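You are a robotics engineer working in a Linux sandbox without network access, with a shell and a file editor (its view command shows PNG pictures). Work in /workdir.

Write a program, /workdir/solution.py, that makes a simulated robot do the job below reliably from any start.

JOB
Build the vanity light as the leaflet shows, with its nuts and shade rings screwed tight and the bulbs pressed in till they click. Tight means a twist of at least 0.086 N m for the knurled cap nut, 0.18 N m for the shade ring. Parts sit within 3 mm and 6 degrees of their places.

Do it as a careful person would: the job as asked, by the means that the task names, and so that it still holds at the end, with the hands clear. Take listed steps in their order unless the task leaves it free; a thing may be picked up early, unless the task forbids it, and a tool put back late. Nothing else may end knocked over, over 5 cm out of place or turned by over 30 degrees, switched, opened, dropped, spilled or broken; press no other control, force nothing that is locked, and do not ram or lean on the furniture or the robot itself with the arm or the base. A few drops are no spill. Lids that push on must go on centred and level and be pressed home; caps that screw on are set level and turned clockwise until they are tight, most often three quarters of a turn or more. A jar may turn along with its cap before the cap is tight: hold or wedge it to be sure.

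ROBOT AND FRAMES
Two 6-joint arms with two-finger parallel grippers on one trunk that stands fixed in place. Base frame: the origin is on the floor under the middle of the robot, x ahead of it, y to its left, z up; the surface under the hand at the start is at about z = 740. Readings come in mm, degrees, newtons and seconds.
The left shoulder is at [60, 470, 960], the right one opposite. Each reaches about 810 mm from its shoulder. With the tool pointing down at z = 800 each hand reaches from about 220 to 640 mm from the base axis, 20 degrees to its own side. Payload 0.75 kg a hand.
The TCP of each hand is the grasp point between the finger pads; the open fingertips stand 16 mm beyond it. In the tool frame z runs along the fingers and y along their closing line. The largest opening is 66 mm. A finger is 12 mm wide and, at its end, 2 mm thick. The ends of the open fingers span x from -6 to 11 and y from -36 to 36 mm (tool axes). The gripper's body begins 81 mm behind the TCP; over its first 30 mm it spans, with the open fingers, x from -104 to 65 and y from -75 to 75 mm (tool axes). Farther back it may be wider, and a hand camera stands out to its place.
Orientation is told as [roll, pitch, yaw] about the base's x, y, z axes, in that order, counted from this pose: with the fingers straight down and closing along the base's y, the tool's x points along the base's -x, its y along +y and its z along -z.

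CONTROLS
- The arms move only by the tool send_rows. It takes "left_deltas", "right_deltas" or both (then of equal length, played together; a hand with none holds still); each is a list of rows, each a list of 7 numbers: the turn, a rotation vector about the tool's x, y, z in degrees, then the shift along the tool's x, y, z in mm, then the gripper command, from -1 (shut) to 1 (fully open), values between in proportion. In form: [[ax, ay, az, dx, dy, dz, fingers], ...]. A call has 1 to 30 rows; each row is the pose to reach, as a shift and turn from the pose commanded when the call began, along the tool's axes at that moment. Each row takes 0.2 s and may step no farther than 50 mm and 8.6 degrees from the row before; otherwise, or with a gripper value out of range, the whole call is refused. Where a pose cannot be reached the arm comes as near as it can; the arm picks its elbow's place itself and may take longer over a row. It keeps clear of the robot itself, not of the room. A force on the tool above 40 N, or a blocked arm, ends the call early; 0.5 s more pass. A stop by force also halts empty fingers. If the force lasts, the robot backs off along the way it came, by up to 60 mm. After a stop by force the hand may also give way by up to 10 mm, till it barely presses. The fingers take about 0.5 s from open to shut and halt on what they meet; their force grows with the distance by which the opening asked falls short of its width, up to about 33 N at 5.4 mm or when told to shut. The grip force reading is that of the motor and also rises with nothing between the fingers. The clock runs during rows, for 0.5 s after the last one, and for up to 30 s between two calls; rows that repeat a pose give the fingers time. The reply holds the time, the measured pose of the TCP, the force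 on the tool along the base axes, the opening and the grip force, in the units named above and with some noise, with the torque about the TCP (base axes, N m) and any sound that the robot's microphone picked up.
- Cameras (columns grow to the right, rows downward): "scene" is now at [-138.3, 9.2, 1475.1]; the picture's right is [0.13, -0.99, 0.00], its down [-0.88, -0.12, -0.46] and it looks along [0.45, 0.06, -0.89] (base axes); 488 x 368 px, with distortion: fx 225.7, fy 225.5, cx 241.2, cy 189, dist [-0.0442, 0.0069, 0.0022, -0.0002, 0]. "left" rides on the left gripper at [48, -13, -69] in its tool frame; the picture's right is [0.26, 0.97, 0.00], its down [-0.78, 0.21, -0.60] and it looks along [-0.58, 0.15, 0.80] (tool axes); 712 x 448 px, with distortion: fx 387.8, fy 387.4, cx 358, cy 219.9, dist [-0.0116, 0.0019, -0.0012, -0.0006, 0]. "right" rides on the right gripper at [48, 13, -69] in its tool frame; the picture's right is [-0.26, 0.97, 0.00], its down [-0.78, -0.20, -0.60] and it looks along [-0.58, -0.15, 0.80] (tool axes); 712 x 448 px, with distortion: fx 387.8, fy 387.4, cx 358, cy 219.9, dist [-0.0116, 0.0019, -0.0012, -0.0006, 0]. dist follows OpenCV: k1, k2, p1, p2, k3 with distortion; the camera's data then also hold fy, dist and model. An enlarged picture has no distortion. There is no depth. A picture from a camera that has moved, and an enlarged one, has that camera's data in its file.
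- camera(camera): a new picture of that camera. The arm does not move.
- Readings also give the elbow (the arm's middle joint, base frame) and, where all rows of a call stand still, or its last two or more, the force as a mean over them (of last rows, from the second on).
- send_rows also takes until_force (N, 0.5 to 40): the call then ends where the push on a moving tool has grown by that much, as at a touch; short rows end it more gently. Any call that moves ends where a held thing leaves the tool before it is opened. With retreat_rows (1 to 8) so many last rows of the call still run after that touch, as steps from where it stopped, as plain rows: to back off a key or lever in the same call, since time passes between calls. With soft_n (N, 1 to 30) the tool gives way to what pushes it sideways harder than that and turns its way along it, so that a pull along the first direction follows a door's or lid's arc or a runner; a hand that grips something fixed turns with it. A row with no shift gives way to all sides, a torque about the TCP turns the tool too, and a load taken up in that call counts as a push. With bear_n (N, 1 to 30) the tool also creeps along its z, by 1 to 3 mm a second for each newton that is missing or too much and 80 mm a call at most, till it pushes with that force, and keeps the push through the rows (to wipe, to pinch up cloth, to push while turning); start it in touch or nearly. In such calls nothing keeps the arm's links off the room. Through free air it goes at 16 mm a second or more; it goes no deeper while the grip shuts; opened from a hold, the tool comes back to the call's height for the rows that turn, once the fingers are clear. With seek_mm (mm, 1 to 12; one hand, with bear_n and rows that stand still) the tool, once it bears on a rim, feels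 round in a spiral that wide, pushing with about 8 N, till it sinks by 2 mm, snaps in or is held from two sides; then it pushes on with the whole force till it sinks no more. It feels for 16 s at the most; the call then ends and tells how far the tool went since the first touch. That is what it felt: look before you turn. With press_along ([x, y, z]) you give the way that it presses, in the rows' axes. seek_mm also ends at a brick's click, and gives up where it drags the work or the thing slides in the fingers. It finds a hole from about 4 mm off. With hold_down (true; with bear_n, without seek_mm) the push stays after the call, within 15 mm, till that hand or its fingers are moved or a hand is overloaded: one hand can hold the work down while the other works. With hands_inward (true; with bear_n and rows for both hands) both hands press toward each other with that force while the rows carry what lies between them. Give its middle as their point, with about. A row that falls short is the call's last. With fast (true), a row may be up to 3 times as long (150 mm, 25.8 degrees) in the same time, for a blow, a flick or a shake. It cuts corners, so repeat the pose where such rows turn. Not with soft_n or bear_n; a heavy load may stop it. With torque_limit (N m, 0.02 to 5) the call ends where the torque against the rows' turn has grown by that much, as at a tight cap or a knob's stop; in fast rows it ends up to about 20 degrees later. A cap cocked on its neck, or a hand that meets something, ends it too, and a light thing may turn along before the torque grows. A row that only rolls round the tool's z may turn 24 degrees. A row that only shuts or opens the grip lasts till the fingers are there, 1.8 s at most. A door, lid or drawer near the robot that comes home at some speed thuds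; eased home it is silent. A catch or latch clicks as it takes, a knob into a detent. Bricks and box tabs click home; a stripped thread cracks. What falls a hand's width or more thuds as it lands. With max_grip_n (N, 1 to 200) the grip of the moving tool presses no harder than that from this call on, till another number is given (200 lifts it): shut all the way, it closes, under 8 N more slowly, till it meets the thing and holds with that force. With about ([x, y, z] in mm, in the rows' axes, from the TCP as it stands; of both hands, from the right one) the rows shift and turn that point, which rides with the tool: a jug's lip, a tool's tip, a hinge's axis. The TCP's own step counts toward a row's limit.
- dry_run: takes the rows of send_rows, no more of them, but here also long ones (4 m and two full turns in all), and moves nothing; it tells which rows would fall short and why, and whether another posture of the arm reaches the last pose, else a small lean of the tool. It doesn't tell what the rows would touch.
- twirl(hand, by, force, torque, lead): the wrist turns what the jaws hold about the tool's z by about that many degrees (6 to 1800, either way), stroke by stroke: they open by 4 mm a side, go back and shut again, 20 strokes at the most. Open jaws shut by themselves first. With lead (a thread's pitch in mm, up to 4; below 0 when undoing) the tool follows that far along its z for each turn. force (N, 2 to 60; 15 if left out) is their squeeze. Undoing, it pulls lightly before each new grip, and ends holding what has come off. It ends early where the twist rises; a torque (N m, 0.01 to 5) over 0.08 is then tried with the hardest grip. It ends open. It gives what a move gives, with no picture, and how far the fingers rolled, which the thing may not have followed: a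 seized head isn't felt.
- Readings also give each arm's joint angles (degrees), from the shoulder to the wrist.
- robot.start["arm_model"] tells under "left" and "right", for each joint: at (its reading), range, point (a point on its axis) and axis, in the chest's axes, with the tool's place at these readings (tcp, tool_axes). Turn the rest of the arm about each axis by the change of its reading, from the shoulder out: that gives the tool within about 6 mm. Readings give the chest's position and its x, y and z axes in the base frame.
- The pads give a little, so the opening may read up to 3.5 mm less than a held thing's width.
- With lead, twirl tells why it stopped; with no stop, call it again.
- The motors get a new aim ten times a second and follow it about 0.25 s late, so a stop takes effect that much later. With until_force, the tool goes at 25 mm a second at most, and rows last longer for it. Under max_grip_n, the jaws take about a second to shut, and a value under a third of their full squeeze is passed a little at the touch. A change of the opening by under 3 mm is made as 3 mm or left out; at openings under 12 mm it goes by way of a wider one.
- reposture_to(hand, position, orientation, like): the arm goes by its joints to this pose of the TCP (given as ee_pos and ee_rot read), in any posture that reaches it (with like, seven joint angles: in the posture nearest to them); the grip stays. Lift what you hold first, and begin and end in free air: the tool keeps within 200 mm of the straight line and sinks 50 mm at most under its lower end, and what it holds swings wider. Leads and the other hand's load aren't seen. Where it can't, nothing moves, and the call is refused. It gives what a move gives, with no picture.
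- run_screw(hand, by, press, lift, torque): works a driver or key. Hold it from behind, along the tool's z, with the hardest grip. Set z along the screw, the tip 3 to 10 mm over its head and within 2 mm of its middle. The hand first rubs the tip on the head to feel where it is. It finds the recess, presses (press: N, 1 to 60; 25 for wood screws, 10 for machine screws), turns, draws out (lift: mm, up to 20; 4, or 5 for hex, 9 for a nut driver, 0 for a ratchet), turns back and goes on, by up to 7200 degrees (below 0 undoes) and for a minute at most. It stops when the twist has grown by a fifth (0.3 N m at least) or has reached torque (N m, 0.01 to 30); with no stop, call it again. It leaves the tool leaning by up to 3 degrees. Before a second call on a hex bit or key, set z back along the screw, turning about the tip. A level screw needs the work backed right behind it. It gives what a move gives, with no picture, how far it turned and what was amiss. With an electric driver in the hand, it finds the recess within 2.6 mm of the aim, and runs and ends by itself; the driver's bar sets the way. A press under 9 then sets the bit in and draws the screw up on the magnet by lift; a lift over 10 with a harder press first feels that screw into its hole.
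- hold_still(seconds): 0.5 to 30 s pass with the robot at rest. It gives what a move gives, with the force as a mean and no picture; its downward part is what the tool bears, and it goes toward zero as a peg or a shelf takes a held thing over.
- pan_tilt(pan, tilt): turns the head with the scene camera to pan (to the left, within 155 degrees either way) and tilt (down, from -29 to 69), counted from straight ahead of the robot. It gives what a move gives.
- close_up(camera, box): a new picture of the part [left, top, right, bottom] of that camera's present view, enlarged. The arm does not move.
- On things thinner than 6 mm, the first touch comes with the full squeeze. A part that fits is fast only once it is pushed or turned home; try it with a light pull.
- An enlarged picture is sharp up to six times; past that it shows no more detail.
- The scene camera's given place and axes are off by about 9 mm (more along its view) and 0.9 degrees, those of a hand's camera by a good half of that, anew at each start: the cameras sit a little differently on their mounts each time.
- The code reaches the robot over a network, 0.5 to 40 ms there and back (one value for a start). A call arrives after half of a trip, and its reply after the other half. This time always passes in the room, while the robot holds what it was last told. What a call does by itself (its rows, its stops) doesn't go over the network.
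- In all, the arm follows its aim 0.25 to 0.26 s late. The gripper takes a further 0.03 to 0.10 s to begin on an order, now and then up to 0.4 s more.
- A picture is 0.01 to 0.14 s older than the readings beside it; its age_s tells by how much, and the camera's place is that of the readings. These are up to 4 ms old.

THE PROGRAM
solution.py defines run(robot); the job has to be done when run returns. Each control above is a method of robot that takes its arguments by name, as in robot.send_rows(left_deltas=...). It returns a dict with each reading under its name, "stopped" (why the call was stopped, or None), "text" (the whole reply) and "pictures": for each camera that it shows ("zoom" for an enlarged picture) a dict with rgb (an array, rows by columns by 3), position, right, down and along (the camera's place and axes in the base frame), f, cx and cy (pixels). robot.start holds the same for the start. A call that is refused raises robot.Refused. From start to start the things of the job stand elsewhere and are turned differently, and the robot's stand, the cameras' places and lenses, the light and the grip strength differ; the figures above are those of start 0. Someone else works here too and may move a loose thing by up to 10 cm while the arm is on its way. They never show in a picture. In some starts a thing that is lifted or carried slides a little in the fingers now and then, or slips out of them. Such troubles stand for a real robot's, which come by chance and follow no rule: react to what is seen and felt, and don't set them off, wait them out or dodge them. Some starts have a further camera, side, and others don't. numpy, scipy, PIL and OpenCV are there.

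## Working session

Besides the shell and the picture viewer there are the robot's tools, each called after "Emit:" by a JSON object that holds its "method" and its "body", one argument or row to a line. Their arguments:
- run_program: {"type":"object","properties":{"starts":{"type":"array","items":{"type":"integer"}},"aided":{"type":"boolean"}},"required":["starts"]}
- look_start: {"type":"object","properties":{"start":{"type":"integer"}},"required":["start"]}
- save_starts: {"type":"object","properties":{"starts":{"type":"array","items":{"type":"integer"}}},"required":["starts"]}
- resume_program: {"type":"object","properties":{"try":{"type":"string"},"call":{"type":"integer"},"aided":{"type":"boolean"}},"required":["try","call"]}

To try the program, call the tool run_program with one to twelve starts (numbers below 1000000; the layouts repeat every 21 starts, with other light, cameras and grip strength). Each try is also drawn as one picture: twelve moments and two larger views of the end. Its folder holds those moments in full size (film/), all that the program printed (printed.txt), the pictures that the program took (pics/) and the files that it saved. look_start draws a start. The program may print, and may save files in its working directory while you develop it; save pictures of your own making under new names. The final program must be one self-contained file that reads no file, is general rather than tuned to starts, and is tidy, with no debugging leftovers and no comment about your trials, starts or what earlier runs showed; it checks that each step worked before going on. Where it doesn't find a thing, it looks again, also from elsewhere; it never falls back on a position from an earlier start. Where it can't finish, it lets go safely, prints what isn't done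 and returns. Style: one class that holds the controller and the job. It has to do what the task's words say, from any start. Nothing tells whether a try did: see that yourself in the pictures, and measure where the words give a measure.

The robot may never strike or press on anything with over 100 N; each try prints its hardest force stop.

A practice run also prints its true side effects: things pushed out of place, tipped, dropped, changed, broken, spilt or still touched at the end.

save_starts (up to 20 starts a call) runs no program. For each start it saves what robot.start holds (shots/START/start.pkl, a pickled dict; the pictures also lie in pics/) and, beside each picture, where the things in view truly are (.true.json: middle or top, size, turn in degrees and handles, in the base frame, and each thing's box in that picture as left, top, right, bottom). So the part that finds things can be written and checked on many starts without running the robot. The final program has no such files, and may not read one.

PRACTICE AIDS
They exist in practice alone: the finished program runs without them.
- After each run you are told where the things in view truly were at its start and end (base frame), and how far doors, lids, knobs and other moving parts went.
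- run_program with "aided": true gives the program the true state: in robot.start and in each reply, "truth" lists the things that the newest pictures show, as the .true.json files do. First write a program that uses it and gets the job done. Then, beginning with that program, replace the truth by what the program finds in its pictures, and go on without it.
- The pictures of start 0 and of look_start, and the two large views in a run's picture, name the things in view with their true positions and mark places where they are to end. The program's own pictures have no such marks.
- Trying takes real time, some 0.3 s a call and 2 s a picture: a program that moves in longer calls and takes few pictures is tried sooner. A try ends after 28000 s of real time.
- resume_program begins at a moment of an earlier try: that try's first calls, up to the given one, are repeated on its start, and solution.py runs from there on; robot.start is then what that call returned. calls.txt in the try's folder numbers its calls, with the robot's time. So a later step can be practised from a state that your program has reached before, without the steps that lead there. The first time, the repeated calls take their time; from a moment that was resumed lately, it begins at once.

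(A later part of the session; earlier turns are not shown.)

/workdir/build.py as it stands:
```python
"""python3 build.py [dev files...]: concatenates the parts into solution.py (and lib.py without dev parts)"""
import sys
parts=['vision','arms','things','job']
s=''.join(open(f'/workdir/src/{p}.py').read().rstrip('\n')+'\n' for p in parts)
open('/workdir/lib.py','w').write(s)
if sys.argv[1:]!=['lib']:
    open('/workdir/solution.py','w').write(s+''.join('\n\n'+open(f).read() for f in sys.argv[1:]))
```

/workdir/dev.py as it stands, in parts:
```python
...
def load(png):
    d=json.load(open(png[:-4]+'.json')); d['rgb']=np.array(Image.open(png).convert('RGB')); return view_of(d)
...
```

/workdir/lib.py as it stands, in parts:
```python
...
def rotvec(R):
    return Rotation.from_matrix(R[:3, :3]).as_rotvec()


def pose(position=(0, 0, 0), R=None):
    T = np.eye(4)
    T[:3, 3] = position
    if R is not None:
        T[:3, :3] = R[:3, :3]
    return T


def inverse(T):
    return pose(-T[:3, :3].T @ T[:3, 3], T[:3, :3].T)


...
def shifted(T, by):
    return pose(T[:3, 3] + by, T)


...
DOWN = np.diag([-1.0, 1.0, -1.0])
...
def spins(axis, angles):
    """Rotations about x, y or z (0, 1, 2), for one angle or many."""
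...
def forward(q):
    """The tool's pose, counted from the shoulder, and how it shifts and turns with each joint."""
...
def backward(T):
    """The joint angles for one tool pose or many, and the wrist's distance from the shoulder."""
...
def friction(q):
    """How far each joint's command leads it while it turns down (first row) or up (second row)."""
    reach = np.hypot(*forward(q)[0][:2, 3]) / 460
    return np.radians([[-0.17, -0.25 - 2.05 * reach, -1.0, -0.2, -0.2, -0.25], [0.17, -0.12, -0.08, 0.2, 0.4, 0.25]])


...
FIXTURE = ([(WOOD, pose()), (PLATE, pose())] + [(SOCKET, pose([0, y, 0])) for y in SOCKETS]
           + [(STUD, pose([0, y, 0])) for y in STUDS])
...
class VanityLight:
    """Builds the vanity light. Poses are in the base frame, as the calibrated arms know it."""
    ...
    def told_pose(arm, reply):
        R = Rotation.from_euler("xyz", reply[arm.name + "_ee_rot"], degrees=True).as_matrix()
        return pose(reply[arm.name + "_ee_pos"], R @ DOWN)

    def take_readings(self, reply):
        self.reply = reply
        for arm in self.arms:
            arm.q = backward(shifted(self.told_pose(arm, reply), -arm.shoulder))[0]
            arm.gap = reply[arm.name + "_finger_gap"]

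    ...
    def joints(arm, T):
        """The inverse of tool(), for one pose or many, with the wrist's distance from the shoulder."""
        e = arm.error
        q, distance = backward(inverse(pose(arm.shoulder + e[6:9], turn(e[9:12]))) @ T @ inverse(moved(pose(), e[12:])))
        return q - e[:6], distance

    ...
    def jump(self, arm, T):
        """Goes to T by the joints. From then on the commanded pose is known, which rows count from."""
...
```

```bash
cd /workdir; cut -c1-260 runs/010_start5/notes.txt | grep -v "stops so far" | head -75
```

```text
[44 37.7] STOPPED send_rows stopped in row 3 (left hand): it sank and bears again, or is held from two sides; the commanded pose is now the measured one
[44 37.7]    > send_rows the left tool went since the first touch: [-2.1, 1.5, -33.1]
[44 37.7] send_rows tcp [-1.54 -1.36 36.14] err None F [5.9, -6.3, 2.1] gap 55.4 grip 33.1
[45 37.7]    truth lamp cover bar [-1. -0. 27.] in tool [2.27 1.13 9.01] -90.0 0
[46 38.9] send_rows tcp [-1.34 -1.58 36.05] err None F [3.8, -3.2, 10.6] gap 55.4 grip 32.9
[47 38.9]    truth lamp cover bar [-1. -0. 27.] in tool [2.38 0.94 8.89] -90.0 0
[48 39.9] open tcp [-0.75 -1.9  36.16] err None F [-4.5, 5.2, 1.8] gap 65.9 grip 0.0
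[50 40.7] look 0.61 951 [-1.08  0.66  1.4  -0.    0.23 -0.11]
[50 40.7]    truth lamp cover bar [-1. -0. 27.] in tool [ 5.1  -1.96 61.81] -90.0 0
[50 40.7] KEPT 50
[58 49.1] at tcp [ -22.68 -370.03   20.78] err [-1.07 -0.61  1.78  0.03 -0.34 -0.43] F [2.2, 0.6, 2.9] gap 33.9 grip 0.0
[59 50.0] shut tcp [ -22.69 -370.22   19.99] err [-1.07 -0.8   0.99 -0.   -0.25 -0.13] F [-0.3, -0.7, 6.1] gap 16.8 grip 33.2
[60 51.0] lifted tcp [ -20.03 -367.79   53.37] err [1.59 1.63 4.37 0.15 0.04 0.02] F [-1.3, -0.9, -5.9] gap 16.8 grip 32.7
[62 54.4] put tcp [-114.31  -71.51   19.89] err [-1.76 -1.56 -0.59 -0.54  0.13  0.83] F [-4.7, -10.1, 4.6] gap 16.8 grip 33.0
[67 59.5]    truth knurled cap nut [-110.  -84.   10.] in tool [-8.44 -1.23 65.65] 129.0 0
[73 64.2] at tcp [-111.58  -73.11   19.64] err [ 2.51 -0.03  0.74 -0.26 -0.19  0.3 ] F [-6.1, 10.5, 2.5] gap 33.9 grip 0.0
[74 65.1] shut tcp [-110.89  -73.92   19.64] err [ 3.2  -0.84  0.73 -0.35 -0.24  0.41] F [-6.9, 10.5, 1.1] gap 0.0 grip 26.1
[75 66.0] lifted tcp [-112.28  -74.98   47.8 ] err [ 1.8  -1.91 -1.11 -0.07 -0.07 -0.18] F [0.5, 0.4, -4.9] gap 0.0 grip 25.8
[76 66.0] inhand nut 0.08 23 [-1.44  2.5  -1.51 -0.19  0.58  0.  ] [ 2.49  2.5  18.18]
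[76 66.0] best 2 0.04577612756915046 [-41.33  40.86  73.87  -4.01  63.93   1.24] 517.6291365353774
[78 68.0] look 0.7 378 [-0.94 -0.72 -0.01  0.33  0.16  0.05]
[80 69.0] look 0.75 322 [-0.74 -0.33 -0.94  0.63 -0.14  0.18]
[81 69.0] inhand nut 0.0 0 [-2.83 -0.74 -0.37  0.11 -3.45  0.01] [-0.34  1.77 17.81]
[85 71.9] settle 1.1910925741392142
[85 71.9] hover tcp [-0.69 69.47 69.66] err [ 0.15  1.08 -0.15  0.3   1.02  0.48] F [-5.4, 4.0, 1.8] gap 0.0 grip 25.8
[85 71.9] KEPT 85
[86 72.9] down 7 tcp [-1.22 70.29 63.85] err [-0.39  1.9   1.04  0.16  0.33  0.26] F [3.9, -3.0, 13.2] gap 0.0 grip 25.9
[87 73.8] down 12 tcp [-1.24 70.35 63.88] err [-0.41  1.95  6.07 -0.05 -0.02  0.22] F [3.9, -1.8, 16.0] gap 0.0 grip 25.6
[89 81.0] STOPPED send_rows stopped in row 3 (left hand): it sank and bears again, or is held from two sides; the commanded pose is now the measured one
[89 81.0]    > send_rows the left tool went since the first touch: [-2.5, -5.0, -11.6]
[89 81.0] send_rows tcp [-4.04 65.14 52.52] err None F [-1.4, 0.6, 2.0] gap 0.0 grip 26.3
[90 81.0]    truth lamp cover bar [-1. -0. 27.] in tool [-46.48 -46.16  23.46] -90.0 0
[91 83.1] STOPPED twirl the jaws are shut, and hold nothing
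[91 83.1]    > twirl fingers rolled: 0.0
[91 83.1]    > twirl strokes: 0
[91 83.1]    > twirl stopped: the jaws are shut, and hold nothing
[91 83.1] twirl tcp [-4.04 65.14 52.62] err None F [-1.6, 0.9, -0.2] gap 0.0 grip 26.2
[92 83.1]    truth lamp cover bar [-1. -0. 27.] in tool [-46.49 -46.16  23.56] -90.0 0
[93 84.0] open tcp [-15.44  52.91  52.98] err None F [-7.3, -5.5, 1.4] gap 32.8 grip 0.0
[95 84.9] look 0.54 419 [0.4  0.19 0.72 0.03 0.3  0.05]
[95 84.9] KEPT 95
[103 92.8] at tcp [ -20.08 -314.08   18.34] err [-2.39  0.18 -1.66 -0.23  0.43  0.04] F [-0.9, -0.8, 2.4] gap 65.9 grip 0.0
[104 94.2] shut tcp [ -20.28 -314.19   17.54] err [-2.59  0.08 -2.46 -0.23  0.43  0.04] F [0.3, -1.8, 7.7] gap 51.9 grip 32.7
[105 95.1] lifted tcp [ -18.91 -312.85   47.97] err [-1.22  1.42 -2.03 -0.1   0.05 -0.43] F [-1.0, -0.9, -6.0] gap 51.9 grip 32.9
[107 98.4] put tcp [-117.42  -68.46   18.18] err [-2.83  1.6   0.15  0.33  0.88 -0.05] F [0.3, 2.5, 1.7] gap 51.9 grip 32.7
[112 103.0]    truth socket cup [-118.  -68.    9.] in tool [ 2.13  0.91 68.71] -84.0 0
[118 107.8] at tcp [-118.3   -66.79   18.46] err [-2.91  2.83 -2.16  0.31  0.38 -0.3 ] F [-0.4, 1.2, 2.9] gap 65.9 grip 0.1
[119 109.2] shut tcp [-118.07  -66.83   18.32] err [-2.69  2.79 -2.3   0.44  0.12 -0.4 ] F [-1.5, 2.4, 7.1] gap 52.3 grip 32.3
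[120 110.1] lifted tcp [-115.85  -68.83   47.96] err [-0.47  0.79 -2.66  0.01  0.04  0.18] F [-0.6, 1.0, -5.1] gap 52.3 grip 33.4
[121 110.1]    truth socket cup [-116.  -70.   38.] in tool [-0.8   0.08 10.15] -83.0 0
[121 110.1] inhand cup 0.75 330 [ 1.52  0.33  1.84 -0.61 -0.78  0.  ] [-0.85  0.33 19.52]
[121 110.1] best 2 1.6927832492169796 [-46.29  51.51  47.21  -4.28  82.27  -3.16] 576.2785024344314
[123 111.7] look 0.74 260 [-1.76 -0.61  0.4   0.35 -0.39  0.07]
[123 111.7]    truth socket cup [ -1.  -1. 133.] in tool [-0.48 -0.08  9.57] -63.0 1
[125 112.7] look 0.66 323 [-0.66  0.19  0.37  0.13 -0.24  0.16]
[126 112.7]    truth socket cup [ 0. -2. 94.] in tool [-0.62  0.2   9.5 ] -63.0 1
[126 112.7] inhand cup 0.73 328 [ 0.04 -0.14 -0.02  0.55  0.19  0.02] [-0.81  0.19 19.5 ]
[130 115.7] settle 3.681476836303764
[130 115.7] hover tcp [ -2.56   2.59 100.65] err [-2.08  2.44 -1.46  0.68  1.36 -0.07] F [1.1, -1.4, 0.8] gap 52.3 grip 33.3
[131 116.6] down 8 tcp [-1.34 -0.49 98.96] err [-0.86 -0.64  4.85 -0.3  -0.08 -0.04] F [8.9, -7.9, -2.6] gap 51.9 grip 32.3
[132 116.6]    truth lamp cover bar [-1. -0. 27.] in tool [-0.95  1.62 71.99] -90.0 0
[132 116.6]    truth socket cup [-2. -2. 90.] in tool [-0.59 -0.62  8.99] -65.0 5
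[133 117.6] open tcp [ -0.36  -2.25 101.5 ] err None F [11.8, -12.6, -1.3] gap 65.9 grip 0.0
[135 118.4] look 0.69 475 [ 1.18  0.18  1.11 -0.14  0.39 -0.07]
[135 118.4] KEPT 135
[137 120.5]    truth shade gasket [130. 205.  10.] in tool [ 3.79  1.11 74.42] 90.0 0
[143 125.2] at tcp [131.54 201.92  24.96] err [ 0.16 -2.5   2.96 -0.02 -0.23 -0.06] F [2.2, -0.9, 2.9] gap 65.9 grip 0.0
[144 127.1] shut tcp [131.06 203.83  22.31] err [-0.33 -0.59  0.31  0.24 -0.13  0.03] F [-2.4, 2.1, 3.9] gap 49.5 grip 8.0
[145 128.7] STOPPED send_rows stopped in row 2 (left hand): the held thing left the tool; the commanded pose is now the measured one
[146 129.5] lifted tcp [138.24 205.44  65.92] err [ 6.86  1.02 13.92 -0.82 -1.94  0.37] F [-0.9, -0.2, -3.9] gap 23.0 grip 0.0
[147 129.5]    truth shade gasket [137. 203.  12.] in tool [ 1.76 -2.58 53.68] 91.0 23
[147 129.5] inhand gasket 0.12 153 [-0.85  0.89  1.05  0.75  0.3  -0.  ] [ 0.59  0.89 15.36]
[147 129.5] best 33 1.0890671052541343 [-46.98  50.19  50.53  -2.68  78.71   6.88] 570.0566224631391
[149 131.5] look 0.63 353 [ 1.33 -0.46 -0.56 -0.05  0.41 -0.14]
[151 132.5] look 0.61 353 [ 0.89 -0.38 -1.14 -0.18  0.43 -0.11]
```

View /workdir/runs/010_start5/film.png

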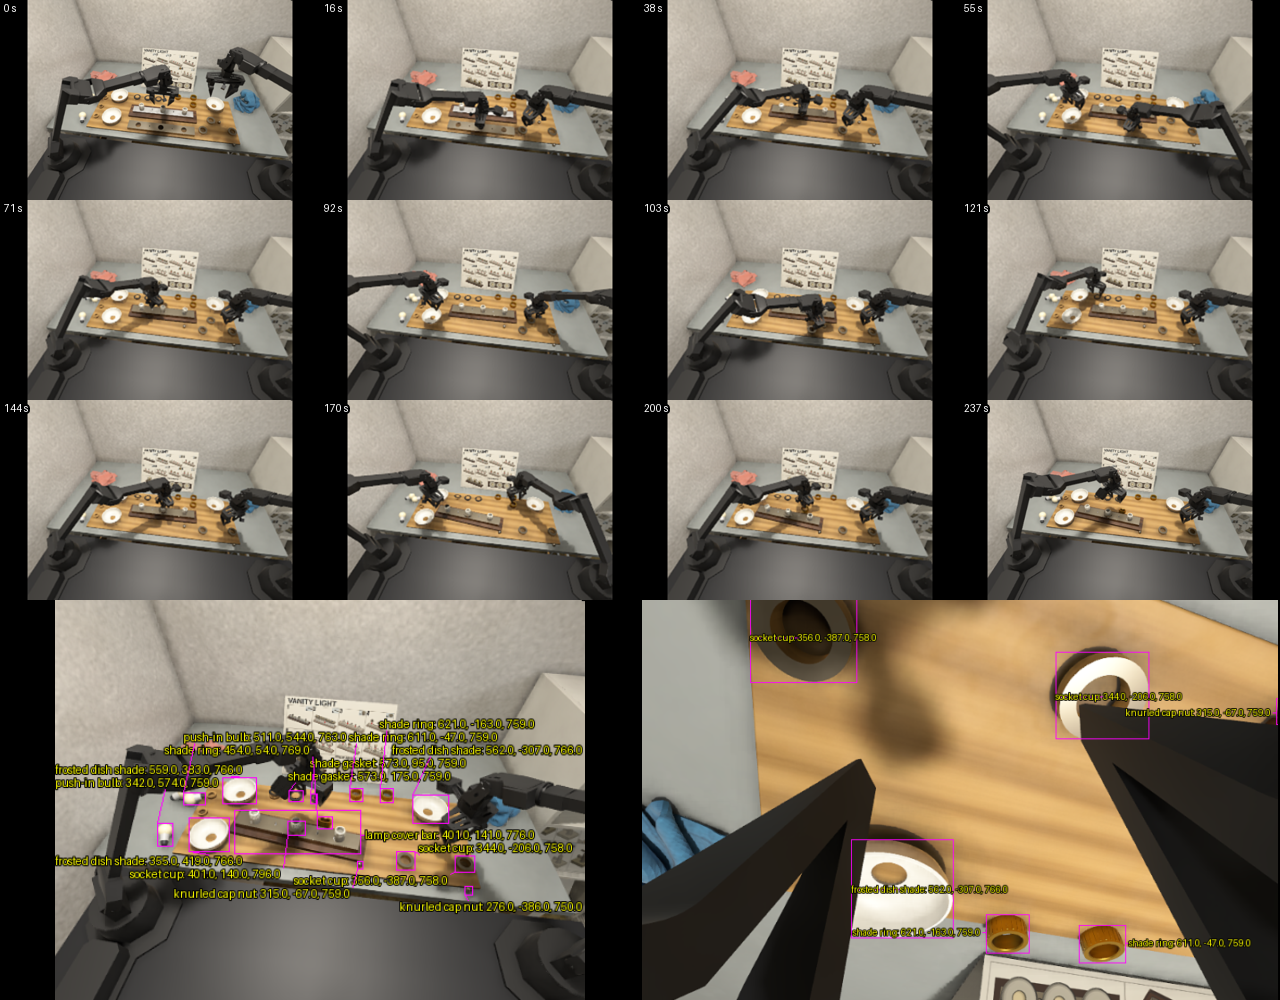

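```bash
cd /workdir && cut -c1-200 runs/010_start5/notes.txt | grep -v "stops so far" | sed -n '76,150p' | grep -v "File\|\^\^"; tail -1 runs/010_start5/notes.txt
```

```text
[152 132.5]    truth socket cup [ 0. -0. 47.] in tool [ 1.91 -0.11 55.05] -60.0 0
[152 132.5] inhand gasket 0.15 133 [-0.76  0.9  -0.26  0.69  0.5   0.  ] [-0.17  1.78 15.11]
[156 135.5] settle 0.4743359463111816
[156 135.5] hover tcp [-1.64 -1.62 96.78] err [ 0.37 -0.58 -0.86  1.35 -0.19  0.11] F [11.8, -12.0, -2.1] gap 0.0 grip 4.0
[157 136.4] down 8 tcp [ 0.67 -1.09 91.12] err [ 2.68 -0.05  1.48 -0.25 -0.31  0.23] F [11.9, -12.0, -0.4] gap 0.0 grip 4.9
[158 137.3] down 20 tcp [ 0.39 -3.86 83.87] err [ 2.4  -2.81  6.23 -0.66 -0.94 -0.27] F [6.2, -4.9, 12.0] gap 0.0 grip 4.5
[159 137.3]    truth lamp cover bar [-1. -0. 27.] in tool [ 6.23 -0.34 56.73] -90.0 0
[159 137.3]    truth socket cup [ 0. -0. 47.] in tool [ 4.98  1.19 36.8 ] -60.0 0
[161 144.1] open tcp [ 2.91 -1.89 84.56] err None F [1.6, 4.6, 9.6] gap 5.5 grip 0.1
[163 145.4] look 0.26 525 [-1.96  0.04  3.38  0.4  -0.44 -0.42]
[163 145.4]    truth lamp cover bar [-4.  6. 51.] in tool [ 4.83 -3.97 58.5 ] -90.0 2
[163 145.4]    truth socket cup [-3.  5. 71.] in tool [ 3.73 -3.02 38.51] -60.0 2
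[163 145.4] KEPT 163
[163 145.4] best 1 25.5089706109063 [-16.25   4.09 152.57  -6.98   5.62  95.64] 199.92395753329205
[164 146.5] STOPPED send_rows stopped in row 3 (left hand): the force on the tool passed its limit at 40 N (the readings are from after the stop); the commanded pose is now the measured one
[166 147.3]    truth lamp cover bar [-14.  31.  27.] in tool [ 2.74 -3.01 64.55] -95.0 0
[166 147.3]    truth socket cup [-14.  31.  47.] in tool [ 4.59 -2.26 44.65] -64.0 0
[172 153.2] at tcp [-130.17  335.5    43.01] err [ 3.51 -3.91  4.09 -0.24 -0.95 -0.28] F [-4.6, 1.2, 2.1] gap 22.2 grip 0.1
[173 154.2] shut tcp [-129.66  335.85   42.72] err [ 4.03 -3.56  3.8  -0.06 -1.01 -0.48] F [-3.1, 0.8, 2.8] gap 0.0 grip 23.6
[174 155.1] lifted tcp [-132.8   341.23   71.91] err [ 0.88  1.81  2.99  0.2  -0.43 -0.33] F [-0.1, -1.7, -6.5] gap 0.0 grip 23.6
[175 155.1] inhand shade 0.15 137 [-0.98  3.94 -2.21 -4.52  0.12  0.05] [ 5.55 44.21 56.84]
[175 155.1] best 4 0.16624855327718766 [-57.29  43.86  58.82  11.    75.34   8.05] 554.1362871138871
[177 157.5] look 0.2 180 [ 1.45 -1.2  -0.93  0.09 -0.07  0.05]
[179 158.5] look 0.07 167 [ 0.66 -0.78 -1.    0.05 -0.04 -0.02]
[180 158.5] inhand shade 0.09 125 [-1.87  4.47 -2.51 -3.24  0.08  0.01] [ 3.67 48.68 54.34]
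[184 161.5] settle 0.3823504973734015
[184 161.5] hover tcp [-52.14 -25.27 128.65] err [ 0.34  0.46  2.23 -0.81  0.81 -0.16] F [2.9, -5.4, -3.0] gap 0.0 grip 22.7
[185 162.4] down 8 tcp [-50.05 -26.88 117.04] err [ 2.43 -1.15 -1.39 -0.26  0.06  0.28] F [0.9, -1.4, 3.4] gap 0.0 grip 23.8
[186 163.3] down 18 tcp [-51.5  -26.81 107.74] err [ 0.98 -1.09 -0.68 -0.43 -0.09  0.17] F [1.6, -1.3, 1.9] gap 0.0 grip 24.1
[187 164.4] down 25 tcp [-51.91 -26.1   99.12] err [ 0.57 -0.37 -2.3  -0.19  0.13  0.12] F [-2.4, 3.0, 2.2] gap 0.0 grip 23.3
[189 165.3] open tcp [-51.81 -26.1   98.92] err None F [-2.0, 3.3, 1.8] gap 16.0 grip 0.1
[191 166.2] look 0.1 237 [-2.03  0.18  1.34  0.09 -0.08 -0.26]
[191 166.2] KEPT 191
[199 174.9] at tcp [ 104.88 -208.42   15.22] err [-1.38 -2.23 -4.78 -0.28  0.76  0.03] F [-6.6, -3.6, 8.1] gap 60.8 grip 0.0
[200 176.3] shut tcp [ 106.17 -209.91   15.32] err [-0.09 -3.72 -4.68 -0.36  0.71 -0.17] F [-13.1, -8.6, 5.9] gap 44.5 grip 32.8
[201 177.4] lifted tcp [ 103.49 -205.86   45.36] err [-2.77  0.33 -4.64 -0.14  0.38 -0.04] F [11.1, 7.1, -3.9] gap 44.5 grip 32.7
[203 180.7] put tcp [-122.29  -65.13   31.42] err [-11.51   7.13  15.6    0.99   0.82  -0.72] F [-19.1, -18.4, 24.6] gap 44.5 grip 32.7
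[204 181.5] STOPPED send_rows stopped in row 1 (right hand): the force on the tool passed its limit at 41 N (the readings are from after the stop); the commanded pose is now the measured one
[209 186.2]    truth shade ring [-126.  -63.   19.] in tool [-0.02 -0.23 74.79] 104.0 28
[214 190.4] at tcp [-126.07  -68.84   41.39] err [-2.08 -4.94  3.21 -0.52  0.08 -0.84] F [-6.4, 4.5, 5.1] gap 59.7 grip 0.1
[215 191.5] shut tcp [-122.33  -65.33   35.89] err [ 1.66 -1.43 -2.28  0.1  -0.05 -0.44] F [-6.6, 11.3, 1.3] gap 5.5 grip 33.3
[216 192.4] lifted tcp [-123.93  -63.51   67.64] err [ 0.07  0.39 -0.54  0.03  0.06 -0.06] F [4.6, -7.5, -3.7] gap 5.5 grip 32.6
[217 192.4]    truth shade ring [-143.  -70.   51.] in tool [  3.62 -18.99  16.57] 121.0 4
[217 192.4] inhand ring 0.17 173 [ 1.46  0.54  0.05  1.34  2.85 -0.02] [ 4.98  0.54 19.77]
[217 192.4] best 1 0.7077549424231186 [-47.02  48.59  52.77  -2.52  75.6    6.4 ] 566.2988361362443
[219 194.0] look 0.14 184 [-0.48  0.47 -0.93 -0.01  0.01 -0.09]
[219 194.0]    truth shade ring [-15. -12. 125.] in tool [  3.39 -19.47  16.94] 130.0 7
[221 195.0] look 0.13 55 [-0.51 -0.06  0.77  0.   -0.05  0.02]
[222 195.0]    truth shade ring [-15. -12.  82.] in tool [  3.47 -19.15  16.94] 130.0 7
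[222 195.0] inhand ring 0.14 180 [ 0.26  0.12 -0.39 -2.64 -0.93  0.09] [ 5.24  0.66 19.37]
[226 197.9] settle 0.6177747258443719
[226 197.9] hover tcp [  2.25  -2.95 101.85] err [-0.37  0.85 -0.29 -0.83 -0.35  0.01] F [10.9, -12.0, -0.6] gap 5.5 grip 32.5
[226 197.9] KEPT 226
[227 198.8] down 7 tcp [ 5.5  -3.27 95.18] err [ 2.88  0.52  0.04 -0.07 -0.54 -0.04] F [-10.9, 10.7, -1.2] gap 5.5 grip 32.9
[228 199.8] down 12 tcp [ 3.57 -3.82 90.02] err [ 0.95 -0.03 -0.12 -0.11 -0.19  0.32] F [1.8, -2.2, 3.3] gap 5.5 grip 33.0
[229 200.7] down 18 tcp [ 3.43 -3.9  83.72] err [ 0.81 -0.11 -0.42 -0.11 -0.18  0.07] F [0.6, 1.2, 3.7] gap 5.5 grip 33.0
[230 200.7]    truth shade ring [-14. -14.  67.] in tool [  3.33 -18.94  16.9 ] 131.0 6
[231 216.1] STOPPED send_rows stopped in row 3 (left hand): it sank and bears again, or is held from two sides; the commanded pose is now the measured one
[231 216.1]    > send_rows the left tool went since the first touch: [1.6, -2.7, -5.7]
[231 216.1] send_rows tcp [ 5.35 -8.22 60.15] err None F [6.9, -7.2, 3.6] gap 5.5 grip 32.2
[232 216.1]    truth shade ring [-13. -18.  46.] in tool [  3.84 -19.76  14.37] 128.0 7
[233 234.2] STOPPED twirl the grip shut on nothing
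[233 234.2]    > twirl fingers rolled: 140.0
[233 234.2]    > twirl strokes: 2
[233 234.2]    > twirl stopped: the grip shut on nothing
[233 234.2] twirl tcp [ 0.73 -7.19 54.28] err None F [3.1, -2.8, 0.5] gap 0.0 grip 0.1
[234 234.2]    truth shade ring [11.  4. 20.] in tool [  5.77 -16.44  34.01] -12.0 30
[235 235.3] open tcp [ 0.81 -7.5  53.87] err None F [5.9, -5.4, 0.8] gap 56.2 grip 0.1
[237 236.2] look 0.14 491 [-0.55 -0.08 -0.63 -0.4   0.24 -0.59]
[237 236.2] KEPT 237
[238 237.2]    > send_rows left hand out of reach, approached as far as the arm can: row 2 (row 2: joint 6 at its end (1 is at the shoulder); short by 20.0 mm and 5.0 degrees)
[239 237.2] bulb 0.0 [306.05 574.   750.04] [0.97 0.   0.24]
[239 237.2] best 0 0.1496696126781293 [14.91 41.55 96.51  5.42 81.26 11.73] 445.2445268057327
[239 237.2] REFUSED send_rows row 1 steps farther than a row can; nothing moved
[239 237.2] Traceback (most recent call last):
[239 237.2] real seconds 576
```

```bash
cd /workdir
ls -la --time-style=full-iso runs/010_start5 | awk '{print $7,$9}' | head -20; python3 - <<'E'
import pickle,numpy as np
from lib import *
np.set_printoptions(precision=2,suppress=True,linewidth=220,formatter={'float':lambda v:'%5.2f'%v})
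s,log=pickle.load(open('runs/010_start5/log.pkl','rb'))
sh=np.array([60,470,960.])
for i,(n,k,r,st) in enumerate(log):
    if n=='send_rows' and 'left_deltas' in k and (76<i+44<87 or 119<i+44<132 or 135<i+44<146):
        a=st['left']; q=backward(shifted(VanityLight.told_pose(Record(name='left'),r),-sh))[0]
        qr=np.radians(np.array(r['left_joint angles'])[[0,1,3,4,5,6]])
        lead=(friction(q)+a['lead'])[a['way'],range(6)]; want=a['aim']-lead
        print(i+44,len(k['left_deltas']),''.join('-+'[w] if s else '.' for w,s in zip(a['way'],a['asked'])),'want',np.clip(np.degrees(want-a['before'])*a['asked'],-9.99,9.99),'got',np.clip(np.degrees(q-a['before']),-9.99,9.99),'aim-q',np.degrees(a['aim']-q))
print(np.degrees(q),np.degrees(qr))
E
```

```text
 
14:22:24.649894698 .
14:02:47.241845037 ..
00:00:00.000000000 calls.txt
14:22:24.609894696 film
00:00:00.000000000 film.png
14:16:59.357880978 log.pkl
14:16:59.361880978 notes.txt
14:16:59.076654675 pics
14:16:59.341880977 printed.txt
14:02:47.251007112 solution.py
14:11:10.733421100 state_135.pkl
14:12:14.511747128 state_163.pkl
14:13:05.293774990 state_191.pkl
14:14:38.089630793 state_226.pkl
14:16:55.874105144 state_237.pkl
14:08:06.059148331 state_50.pkl
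14:09:17.297311805 state_85.pkl
14:09:57.897863201 state_95.pkl
77 7 +++--- want [ 9.99 -9.99  9.99 -0.16 -1.16 -1.69] got [ 9.99 -9.99  9.99 -0.10 -0.97 -2.21] aim-q [ 0.52 -0.70  0.51 -0.12  0.04  0.31]
79 2 +++--+ want [ 0.16  3.15  2.99 -0.04 -6.28  0.49] got [ 0.16  3.64  1.85 -0.03 -5.00 -0.01] aim-q [ 0.42 -0.99  1.47 -0.10 -1.17  0.56]
82 1 .+-+++ want [ 0.00  1.55 -2.61  0.19  3.94  0.33] got [ 0.01  1.54 -3.55 -0.02  4.14  0.26] aim-q [ 0.41 -0.78  0.07  0.16 -0.03  0.43]
83 1 .+.+++ want [-0.00  0.54  0.00  0.12  0.84  0.14] got [ 0.00  0.44 -0.30  0.35  0.98  0.22] aim-q [ 0.41 -0.69  0.37 -0.11 -0.14  0.34]
84 1 .+.-+- want [-0.00  0.26  0.00 -0.24  0.19 -0.08] got [ 0.17  0.24  0.07 -0.11  0.28 -0.12] aim-q [ 0.24 -0.68  0.30 -0.23 -0.20  0.14]
85 1 ...--. want [-0.00  0.00  0.00 -0.55 -0.19  0.00] got [ 0.08 -0.04  0.09 -0.54 -0.06 -0.03] aim-q [ 0.16 -0.64  0.20 -0.21 -0.43  0.18]
86 2 -+++-. want [-0.29  0.04  1.31  0.50 -2.31  0.00] got [-0.12 -0.12  1.40  0.38 -1.89 -0.02] aim-q [-0.30 -0.53  0.65  0.06 -0.82  0.20]
120 2 +---+- want [ 0.16 -2.49 -1.69 -0.09  3.74 -0.22] got [ 0.17 -2.45 -1.22 -0.14  3.26 -0.38] aim-q [ 0.16 -3.24 -1.20 -0.11  0.81 -0.26]
122 5 ++---- want [ 9.99 -1.15 -9.99 -0.52  9.99 -5.56] got [ 9.99 -0.63 -9.99 -0.36  9.99 -5.67] aim-q [ 0.29 -0.63 -0.91 -0.29  0.41 -0.21]
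124 2 +++--+ want [ 0.04  0.79  6.26 -0.16 -7.32  0.17] got [-0.01  1.20  5.19 -0.23 -6.63 -0.11] aim-q [ 0.28 -0.84  0.67 -0.16 -0.34  0.21]
127 1 .+.+++ want [ 0.00  0.14  0.00  0.24  0.32  0.15] got [-0.00  0.20  0.45  0.53  0.59  0.00] aim-q [ 0.28 -0.73  0.22 -0.03  0.35  0.25]
128 1 .-.--+ want [ 0.00 -0.30  0.00 -0.29 -0.68  0.15] got [ 0.01  0.05 -0.29 -0.29  0.02  0.04] aim-q [ 0.27 -3.62  0.51 -0.19 -0.76  0.33]
129 1 .-..-+ want [ 0.00 -0.19  0.00 -0.00 -0.44  0.13] got [ 0.04 -0.19 -0.24 -0.04 -0.47 -0.02] aim-q [ 0.23 -3.55  0.75 -0.14 -0.57  0.46]
130 1 .+.-++ want [-0.00  0.13  0.00 -0.09  0.25  0.21] got [-0.02 -0.07  0.67 -0.06  0.51  0.26] aim-q [ 0.24 -0.53  0.08 -0.21  0.15  0.38]
131 2 --++-- want [-0.20 -0.19  1.62  0.53 -2.85 -0.34] got [-0.26 -0.79  1.81  0.38 -2.73 -0.32] aim-q [-0.20 -2.95 -0.19  0.17 -0.70 -0.27]
136 7 ++++-+ want [ 9.99  0.66  9.99  0.01 -9.99  6.40] got [ 9.99  0.44  9.99 -0.01 -9.99  6.55] aim-q [ 0.36 -0.35  0.11  0.05 -0.41  0.25]
138 2 +++.-- want [ 0.04  3.26  1.83  0.00 -4.60 -0.10] got [-0.00  2.93  2.09  0.01 -5.04 -0.30] aim-q [ 0.36 -0.11 -0.19  0.04 -0.04 -0.06]
139 1 .+.+++ want [ 0.00  0.20 -0.00  0.16  0.17  0.08] got [ 0.15  0.41  0.04  0.02  0.15  0.04] aim-q [ 0.21 -0.46 -0.23  0.18  0.22  0.34]
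140 1 .-.-.+ want [-0.00 -0.24 -0.00 -0.28  0.00  0.34] got [ 0.00 -0.32 -0.14 -0.20  0.58  0.33] aim-q [ 0.21 -3.42 -0.09 -0.29 -0.36  0.35]
141 1 .+.--. want [-0.00  0.15 -0.00 -0.08 -0.46  0.00] got [ 0.06  0.04 -0.19 -0.25 -0.53  0.28] aim-q [ 0.15 -0.30  0.11 -0.10 -0.14  0.07]
142 1 .+..+- want [-0.00  0.21  0.00  0.00  0.28 -0.16] got [ 0.03  0.53 -0.05 -0.04  0.91 -0.12] aim-q [ 0.12 -0.65  0.16 -0.06 -0.42 -0.18]
143 2 -+++-- want [-0.19  1.72  0.51  0.46 -3.16 -0.33] got [-0.45  1.51  0.32  0.54 -2.98 -0.55] aim-q [-0.00 -0.37  0.11  0.07 -0.34  0.06]
144 1 ...... want [ 0.00  0.00  0.00 -0.00 -0.00  0.00] got [ 0.09  0.14  0.27  0.21 -0.22 -0.08] aim-q [-0.09 -0.51 -0.16 -0.14 -0.12  0.14]
145 2 +---++ want [ 0.18 -2.67 -0.76 -0.29  3.48  0.30] got [ 0.40 -3.65 -0.24 -0.29  2.72  0.35] aim-q [ 0.12 -2.48 -1.47 -0.13  0.46  0.29]
[-21.29 50.28 58.30 -3.65 70.14  2.65] [21.30 50.40 58.10  3.70 70.20 -2.70]
```

```bash
cd /workdir && cat > an18.py <<'E'
import pickle,numpy as np
from lib import *
np.set_printoptions(precision=2,suppress=True,linewidth=220,formatter={'float':lambda v:'%5.2f'%v})
SH={'left':np.array([60,470,960.]),'right':np.array([60,-470,960.])}
def qq(r,h): return backward(shifted(VanityLight.told_pose(Record(name=h),r),-SH[h]))[0]
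def rows(run,first=1):
    s,log=pickle.load(open(f'runs/{run}/log.pkl','rb')); out=[]; last=s
    for i,(n,k,r,st) in enumerate(log):
        if 'time_s' not in r: continue
        for h in SH:
            out.append(Record(i=i+first,h=h,n=n,k=k,moved=(n=='send_rows' and h+'_deltas' in k) or k.get('hand')==h,aim=st[h]['aim'],q=qq(r,h),q0=qq(last,h),t=r['time_s'],dt=r['time_s']-last['time_s'],way=st[h]['way'],asked=st[h]['asked'],r=r,stopped=r['stopped']))
        last=r
    return out
if __name__=='__main__':
  for run,f in (('007_start0',1),('009_start5',1),('010_start5',44)):
    R=rows(run,f)
    for h in SH:
        prev=None
        for d in R:
            if d.h!=h: continue
            if prev is not None and prev.moved and not d.moved and prev.aim is not None: print(run,h,prev.i,'dt %.1f'%d.dt,'move',np.clip(np.degrees(prev.q-prev.q0),-9.9,9.9),'aim-q',np.degrees(prev.aim-prev.q),'after',np.degrees(d.q-prev.q))
            prev=d
E
python3 an18.py
```

```text
007_start0 right 1 dt 1.1 move [ 3.40 -9.90  9.90  0.24  1.20 -9.90] aim-q [ 0.30 -1.69  0.14 -0.02  0.27 -0.25] after [ 0.13 -0.08  0.11 -0.01  0.12 -0.07]
007_start0 right 29 dt 3.2 move [-9.90 -9.90  9.90 -0.13 -9.90 -9.90] aim-q [-0.15 -1.09 -0.37 -0.13  0.58 -0.12] after [-0.10 -0.07  0.13  0.03  0.04  0.00]
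009_start5 left 1 dt 1.3 move [ 9.90 -9.90  9.90  0.29  8.31  9.90] aim-q [ 0.26 -1.59  0.01 -0.08  0.25  0.41] after [ 0.07 -0.02  0.06 -0.04  0.05  0.06]
009_start5 left 8 dt 2.2 move [-9.90  9.90 -9.90  0.38 -5.28 -9.90] aim-q [ 0.07  0.31 -0.92  0.04  0.32 -0.04] after [-0.15  0.21 -0.21 -0.00 -0.00 -0.15]
009_start5 left 47 dt 1.6 move [ 0.03 -3.44 -3.71  0.10  6.58 -0.21] aim-q [-0.01 -2.55 -1.54 -0.04  0.80 -0.02] after [-0.02 -0.02 -0.29  0.01  0.16 -0.04]
009_start5 right 13 dt 1.7 move [ 1.78 -9.90  9.90 -0.13 -9.90  0.21] aim-q [ 0.06 -2.19  0.08 -0.11  0.22  0.03] after [ 0.14 -0.10  0.13 -0.23 -0.03  0.14]
010_start5 left 51 dt 1.5 move [ 9.90 -9.90  9.90 -0.30 -9.90 -9.90] aim-q [ 0.66 -1.85  0.28 -0.03 -0.01  0.15] after [ 0.03 -0.18  0.23 -0.00 -0.05  0.04]
010_start5 left 96 dt 1.3 move [ 9.90 -9.90  9.90  0.90 -9.42  1.65] aim-q [ 0.19 -1.57 -0.46  0.15  0.40  0.19] after [ 0.11 -0.14  0.14 -0.00  0.01  0.11]
010_start5 left 192 dt 1.9 move [ 9.90 -9.90  9.90 -9.90 -9.90 -7.47] aim-q [ 0.03 -1.46  0.11 -0.18 -0.33 -0.17] after [ 0.14 -0.06  0.13  0.00  0.03  0.04]
010_start5 right 65 dt 1.3 move [-9.90 -9.90  9.90 -0.80 -9.90 -0.12] aim-q [-0.29 -2.07 -0.42  0.29  0.23 -0.20] after [-0.08 -0.10  0.19 -0.00 -0.09  0.02]
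010_start5 right 110 dt 1.3 move [-9.90 -9.90  9.90 -0.90 -9.90 -0.69] aim-q [ 0.09 -2.53 -0.72  0.31  0.18  0.30] after [-0.08 -0.14  0.15  0.00 -0.01 -0.09]
010_start5 right 207 dt 1.3 move [-9.90 -9.90  9.90  0.81 -9.90 -0.13] aim-q [-0.48 -2.04  0.18  0.32  0.33 -0.53] after [-0.14 -0.04  0.07  0.00  0.07 -0.04]
```

```bash
cd /workdir && cat > an19.py <<'E'
from an18 import *
for run,f,h in (('007_start0',1,'left'),('009_start5',1,'left'),('010_start5',44,'left'),('010_start5',44,'right')):
    R=[d for d in rows(run,f) if d.h==h and d.moved and d.aim is not None and not d.stopped and d.n=='send_rows' and d.asked is not None and 'bear_n' not in d.k and d.i not in (48,93,235,65,66,67,204,205)]
    E=np.degrees([d.aim-d.q for d in R]); tau=[]; G=[]
    for d in R:
        T,J=forward(d.q); J=J.copy(); J[:3]/=1000
        tau.append(J.T@np.r_[d.r[h+'_force'],d.r[h+'_ft_torque']]); q=d.q
        G.append([1,math.sin(q[1]),math.cos(q[1]),math.sin(q[1]+q[2]),T[0,2]*math.cos(q[0])+T[1,2]*math.sin(q[0])])
    tau=np.array(tau); G=np.array(G); print(run,h,len(R))
    for j in range(6):
        A=np.c_[E,G]; w=np.ones(len(A))
        for _ in range(5):
            c=np.linalg.lstsq(A*w[:,None],tau[:,j]*w,rcond=None)[0]; res=tau[:,j]-A@c; w=1/np.sqrt(1+(res/(2*np.median(abs(res))))**2)
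        print('  j',j+1,'K',c[:6],'g',c[6:],'res %.3f'%(1.48*np.median(abs(res))),'sd %.2f'%tau[:,j].std(), 'res in deg %.2f'%abs(1.48*np.median(abs(res))/c[j]))
E
python3 an19.py
```

```text
007_start0 left 33
  j 1 K [-1.27 -0.21  0.30 -0.81 -0.03  0.88] g [-1.69 -0.12  1.22  0.40 14.51] res 0.197 sd 0.29 res in deg 0.16
  j 2 K [ 1.78 -0.50 -2.38  0.78 -1.05 -0.67] g [ 3.15 -0.36 -3.55 -0.78 -36.01] res 0.343 sd 1.03 res in deg 0.68
  j 3 K [ 3.45  0.64 -3.39  0.17 -1.37 -0.90] g [ 8.22  1.54 -7.17 -2.36 -72.12] res 0.717 sd 1.44 res in deg 0.21
  j 4 K [-0.37 -0.06 -0.13 -0.65 -0.06  0.10] g [ 0.83 -0.09 -0.30 -0.71  1.32] res 0.051 sd 0.13 res in deg 0.08
  j 5 K [ 1.45  0.73 -1.55  0.06 -0.88 -0.30] g [ 4.52  1.04 -3.49 -1.50 -25.23] res 0.307 sd 1.00 res in deg 0.35
  j 6 K [ 0.01 -0.00 -0.05 -0.08 -0.04 -0.07] g [-0.06 -0.02 -0.01  0.09 -1.53] res 0.020 sd 0.03 res in deg 0.27
009_start5 left 21
  j 1 K [-1.15  0.18  0.28  0.90  0.85  0.50] g [ 1.51 -0.39 -2.25  0.64 14.45] res 0.047 sd 0.28 res in deg 0.04
  j 2 K [ 3.90 -0.74 -1.90 -0.89 -1.50 -3.07] g [-8.81  0.80  0.91  7.33 -29.83] res 0.376 sd 1.90 res in deg 0.51
  j 3 K [ 7.57  0.32 -2.48 -2.36 -3.80 -4.23] g [-19.88  2.51  6.66 14.26 -34.55] res 0.207 sd 1.87 res in deg 0.08
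  j 4 K [-0.04  0.02  0.03  0.01  0.07  0.05] g [ 0.14 -0.05 -0.41  0.25  2.61] res 0.018 sd 0.10 res in deg 3.37
  j 5 K [ 4.26  0.70 -1.83 -2.35 -3.30 -2.42] g [-18.30  3.56  9.67  9.27 27.83] res 0.312 sd 1.48 res in deg 0.09
  j 6 K [ 0.11 -0.00 -0.00 -0.11 -0.03 -0.03] g [ 0.09 -0.02 -0.03 -0.04 -0.12] res 0.023 sd 0.03 res in deg 0.86
010_start5 left 92
  j 1 K [-0.66 -0.06  0.28 -0.38  0.32 -0.18] g [-1.51  0.74  1.67 -0.09 -1.15] res 0.282 sd 0.51 res in deg 0.43
  j 2 K [ 1.55 -0.49 -1.71  0.75 -0.79  0.21] g [-2.64  2.35  6.20 -4.90 -5.44] res 1.007 sd 2.05 res in deg 2.04
  j 3 K [ 1.81  0.60 -2.11  0.38 -0.92 -0.04] g [-7.92  7.49 12.85 -6.71 -5.03] res 1.530 sd 2.31 res in deg 0.73
  j 4 K [-0.18 -0.02  0.07 -0.11  0.13 -0.06] g [-0.55  0.39  0.74 -0.25 -0.41] res 0.090 sd 0.17 res in deg 0.79
  j 5 K [ 0.94  0.81 -1.01  0.18 -0.39 -0.11] g [-4.08  3.47  5.73 -1.80 -0.30] res 1.062 sd 1.59 res in deg 2.70
  j 6 K [-0.03 -0.00  0.02 -0.02  0.03 -0.01] g [ 0.08 -0.05 -0.14  0.05  0.10] res 0.029 sd 0.03 res in deg 3.80
010_start5 right 40
  j 1 K [-0.83  0.05 -0.43 -0.61 -0.39  0.02] g [ 0.21 -0.48  0.83 -0.68 -3.10] res 0.222 sd 0.66 res in deg 0.27
  j 2 K [-0.47 -1.15  0.25  2.24 -1.00  0.70] g [-20.35  4.25  6.93 12.24 -0.70] res 0.820 sd 2.05 res in deg 0.72
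  j 3 K [-1.06 -0.03 -1.39  2.26 -4.21  0.68] g [-29.39  9.06 14.40 14.72 -5.21] res 1.106 sd 1.76 res in deg 0.80
  j 4 K [-0.19  0.02 -0.08 -0.23 -0.00 -0.05] g [-0.31 -0.03  0.54 -0.17  1.44] res 0.041 sd 0.19 res in deg 0.18
  j 5 K [-0.55  0.44 -1.09  0.60 -2.66  0.29] g [-14.38  5.15  9.25  5.76 -6.27] res 0.651 sd 1.51 res in deg 0.24
  j 6 K [ 0.02  0.01 -0.02 -0.05 -0.02 -0.08] g [ 0.05 -0.07 -0.02  0.03  0.08] res 0.032 sd 0.07 res in deg 0.39
```

```bash
cd /workdir && cat > exp6.py <<'E'
class Dev(VanityLight):
    def nudge(self,tag,dq,n=1,hold=0):
        rows={}
        for a in self.arms:
            back=inverse(forward(a.aim)[0]); rr=[]
            d=np.radians(dq[a.name] if isinstance(dq,dict) else dq)
            for i in range(n):
                T=back@forward(a.aim+d*(i+1)/n)[0]; rr.append([*np.degrees(rotvec(T)),*T[:3,3],1])
            a.aim=a.aim+d; rows[a.name+'_deltas']=rr
        self.take_readings(self.robot.send_rows(**rows)); self.show(tag)
        for _ in range(hold): self.take_readings(self.robot.hold_still(seconds=.5)); self.show('hold')
    def show(self,tag): self.data.append((tag,[(a.aim.copy(),a.q.copy(),self.reply[a.name+'_joint angles']) for a in self.arms]))
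    def main(self):
        L,R=self.arms; self.data=[]
        def at(a,r,b,z): return pose([60+r*math.cos(b),a.shoulder[1]+r*math.sin(b),z],spins(2,b)@DOWN)
        P={'left':at(L,580,.3,880),'right':at(R,450,0,880)}
        for a in self.arms: self.jump(a,P[a.name])
        self.nudge('start',np.zeros(6),hold=1); e=np.eye(6)
        for j,s,ns in ((1,.5,(3,9,9)),(2,.4,(4,6,6)),(4,.25,(3,5,5)),(0,.2,(3,4,4)),(3,.25,(3,4,4))):
            for k,n in enumerate(ns):
                for i in range(n): self.nudge(f'j{j+1}'+'+-'[k%2],e[j]*s*(1,-1)[k%2],hold=int(i==n-1))
        for n in (1,2,4):
            for dz in (45,-35,-10):
                self.nudge(f'z{dz} n{n}',{a.name:np.degrees(self.joints(a,shifted(P[a.name],[0,0,dz]))[0]-self.joints(a,P[a.name])[0]) for a in self.arms},n=n if dz!=45 else 2,hold=1)
                P={k:shifted(T,[0,0,dz]) for k,T in P.items()}
        pickle.dump(self.data,open('data.pkl','wb'))
E
python3 build.py exp6.py harness.py
```

```text
(no output)
```

Emit:
{"method": "run_program", "body": {
  "starts": [5,12],
  "aided": true
}}

```text
start 5: the program ran to its end; ended at 91 s after 109 calls; force stops 0; side effects: none; picture: runs/011_start5/film.png
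truly, at the start (base frame, mm): lamp cover bar middle [327.0, 50.0, 760.0], turned -90.0 degrees; socket cup middle [344.0, -206.0, 758.0], turned -76.0 degrees; shade gasket middle [573.0, 255.0, 759.0], turned 90.0 degrees; frosted dish shade middle [370.0, 375.0, 766.0], turned 90.0 degrees; socket cup middle [356.0, -387.0, 758.0], turned -162.0 degrees; shade gasket middle [573.0, 175.0, 759.0], turned 90.0 degrees; frosted dish shade middle [559.0, 383.0, 766.0], turned 161.0 degrees; socket cup middle [424.0, -265.0, 758.0], turned -113.0 degrees; shade gasket middle [573.0, 95.0, 759.0], turned 90.0 degrees; frosted dish shade middle [562.0, -307.0, 766.0], turned 28.0 degrees; knurled cap nut middle [420.0, -320.0, 759.0], turned 90.0 degrees; knurled cap nut middle [276.0, -386.0, 750.0], turned 142.0 degrees; shade ring middle [548.0, -157.0, 759.0], turned 80.0 degrees; push-in bulb middle [342.0, 574.0, 759.0], turned -162.0 degrees; shade ring middle [611.0, -47.0, 759.0], turned 128.0 degrees; shade ring middle [621.0, -163.0, 759.0], turned -129.0 degrees
truly, at the end (base frame, mm): lamp cover bar middle [327.0, 50.0, 760.0], turned -90.0 degrees; socket cup middle [344.0, -206.0, 758.0], turned -76.0 degrees; shade gasket middle [573.0, 255.0, 759.0], turned 90.0 degrees; frosted dish shade middle [370.0, 375.0, 766.0], turned 90.0 degrees; socket cup middle [356.0, -387.0, 758.0], turned -162.0 degrees; shade gasket middle [573.0, 175.0, 759.0], turned 90.0 degrees; frosted dish shade middle [559.0, 383.0, 766.0], turned 161.0 degrees; socket cup middle [424.0, -265.0, 758.0], turned -113.0 degrees; shade gasket middle [573.0, 95.0, 759.0], turned 90.0 degrees; frosted dish shade middle [562.0, -307.0, 766.0], turned 28.0 degrees; knurled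 cap nut middle [420.0, -320.0, 759.0], turned 90.0 degrees; knurled cap nut middle [276.0, -386.0, 750.0], turned 142.0 degrees; shade ring middle [548.0, -157.0, 759.0], turned 80.0 degrees; push-in bulb middle [342.0, 574.0, 759.0], turned -162.0 degrees; shade ring middle [611.0, -47.0, 759.0], turned 128.0 degrees; push-in bulb middle [512.0, 544.0, 763.0], turned 27.0 degrees

start 12: the program ran to its end; ended at 92 s after 109 calls; force stops 0; side effects: none; picture: runs/011_start12/film.png
truly, at the start (base frame, mm): lamp cover bar middle [327.0, 150.0, 760.0], turned -90.0 degrees; socket cup middle [622.0, -81.0, 758.0], turned 175.0 degrees; shade gasket middle [573.0, 355.0, 759.0], turned 90.0 degrees; frosted dish shade middle [326.0, 470.0, 766.0], turned -177.0 degrees; socket cup middle [280.0, -300.0, 757.0], turned 82.0 degrees; shade gasket middle [573.0, 275.0, 759.0], turned 90.0 degrees; frosted dish shade middle [540.0, 475.0, 766.0], turned 90.0 degrees; socket cup middle [404.0, -150.0, 758.0], turned -99.0 degrees; shade gasket middle [573.0, 195.0, 759.0], turned 90.0 degrees; frosted dish shade middle [545.0, -185.0, 766.0], turned 90.0 degrees; knurled cap nut middle [456.0, -226.0, 759.0], turned 142.0 degrees; knurled cap nut middle [375.0, -238.0, 759.0], turned -86.0 degrees; shade ring middle [573.0, 105.0, 759.0], turned 90.0 degrees; push-in bulb middle [418.0, 655.0, 759.0], turned -142.0 degrees; shade ring middle [538.0, 1.0, 759.0], turned 95.0 degrees; push-in bulb middle [723.0, 495.0, 759.0], turned 76.0 degrees
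truly, at the end (base frame, mm): lamp cover bar middle [327.0, 150.0, 760.0], turned -90.0 degrees; socket cup middle [622.0, -81.0, 758.0], turned 175.0 degrees; shade gasket middle [573.0, 355.0, 759.0], turned 90.0 degrees; frosted dish shade middle [326.0, 470.0, 766.0], turned -177.0 degrees; socket cup middle [280.0, -300.0, 757.0], turned 82.0 degrees; shade gasket middle [573.0, 275.0, 759.0], turned 90.0 degrees; frosted dish shade middle [540.0, 475.0, 766.0], turned 90.0 degrees; socket cup middle [404.0, -150.0, 758.0], turned -99.0 degrees; shade gasket middle [573.0, 195.0, 759.0], turned 90.0 degrees; frosted dish shade middle [545.0, -185.0, 766.0], turned 90.0 degrees; shade ring middle [573.0, 105.0, 759.0], turned 90.0 degrees; push-in bulb middle [418.0, 655.0, 759.0], turned -142.0 degrees; shade ring middle [538.0, 1.0, 759.0], turned 95.0 degrees; push-in bulb middle [723.0, 495.0, 759.0], turned 76.0 degrees; shade ring middle [542.0, -311.0, 759.0], turned -40.0 degrees; push-in bulb middle [585.0, 666.0, 759.0], turned 1.0 degrees
```

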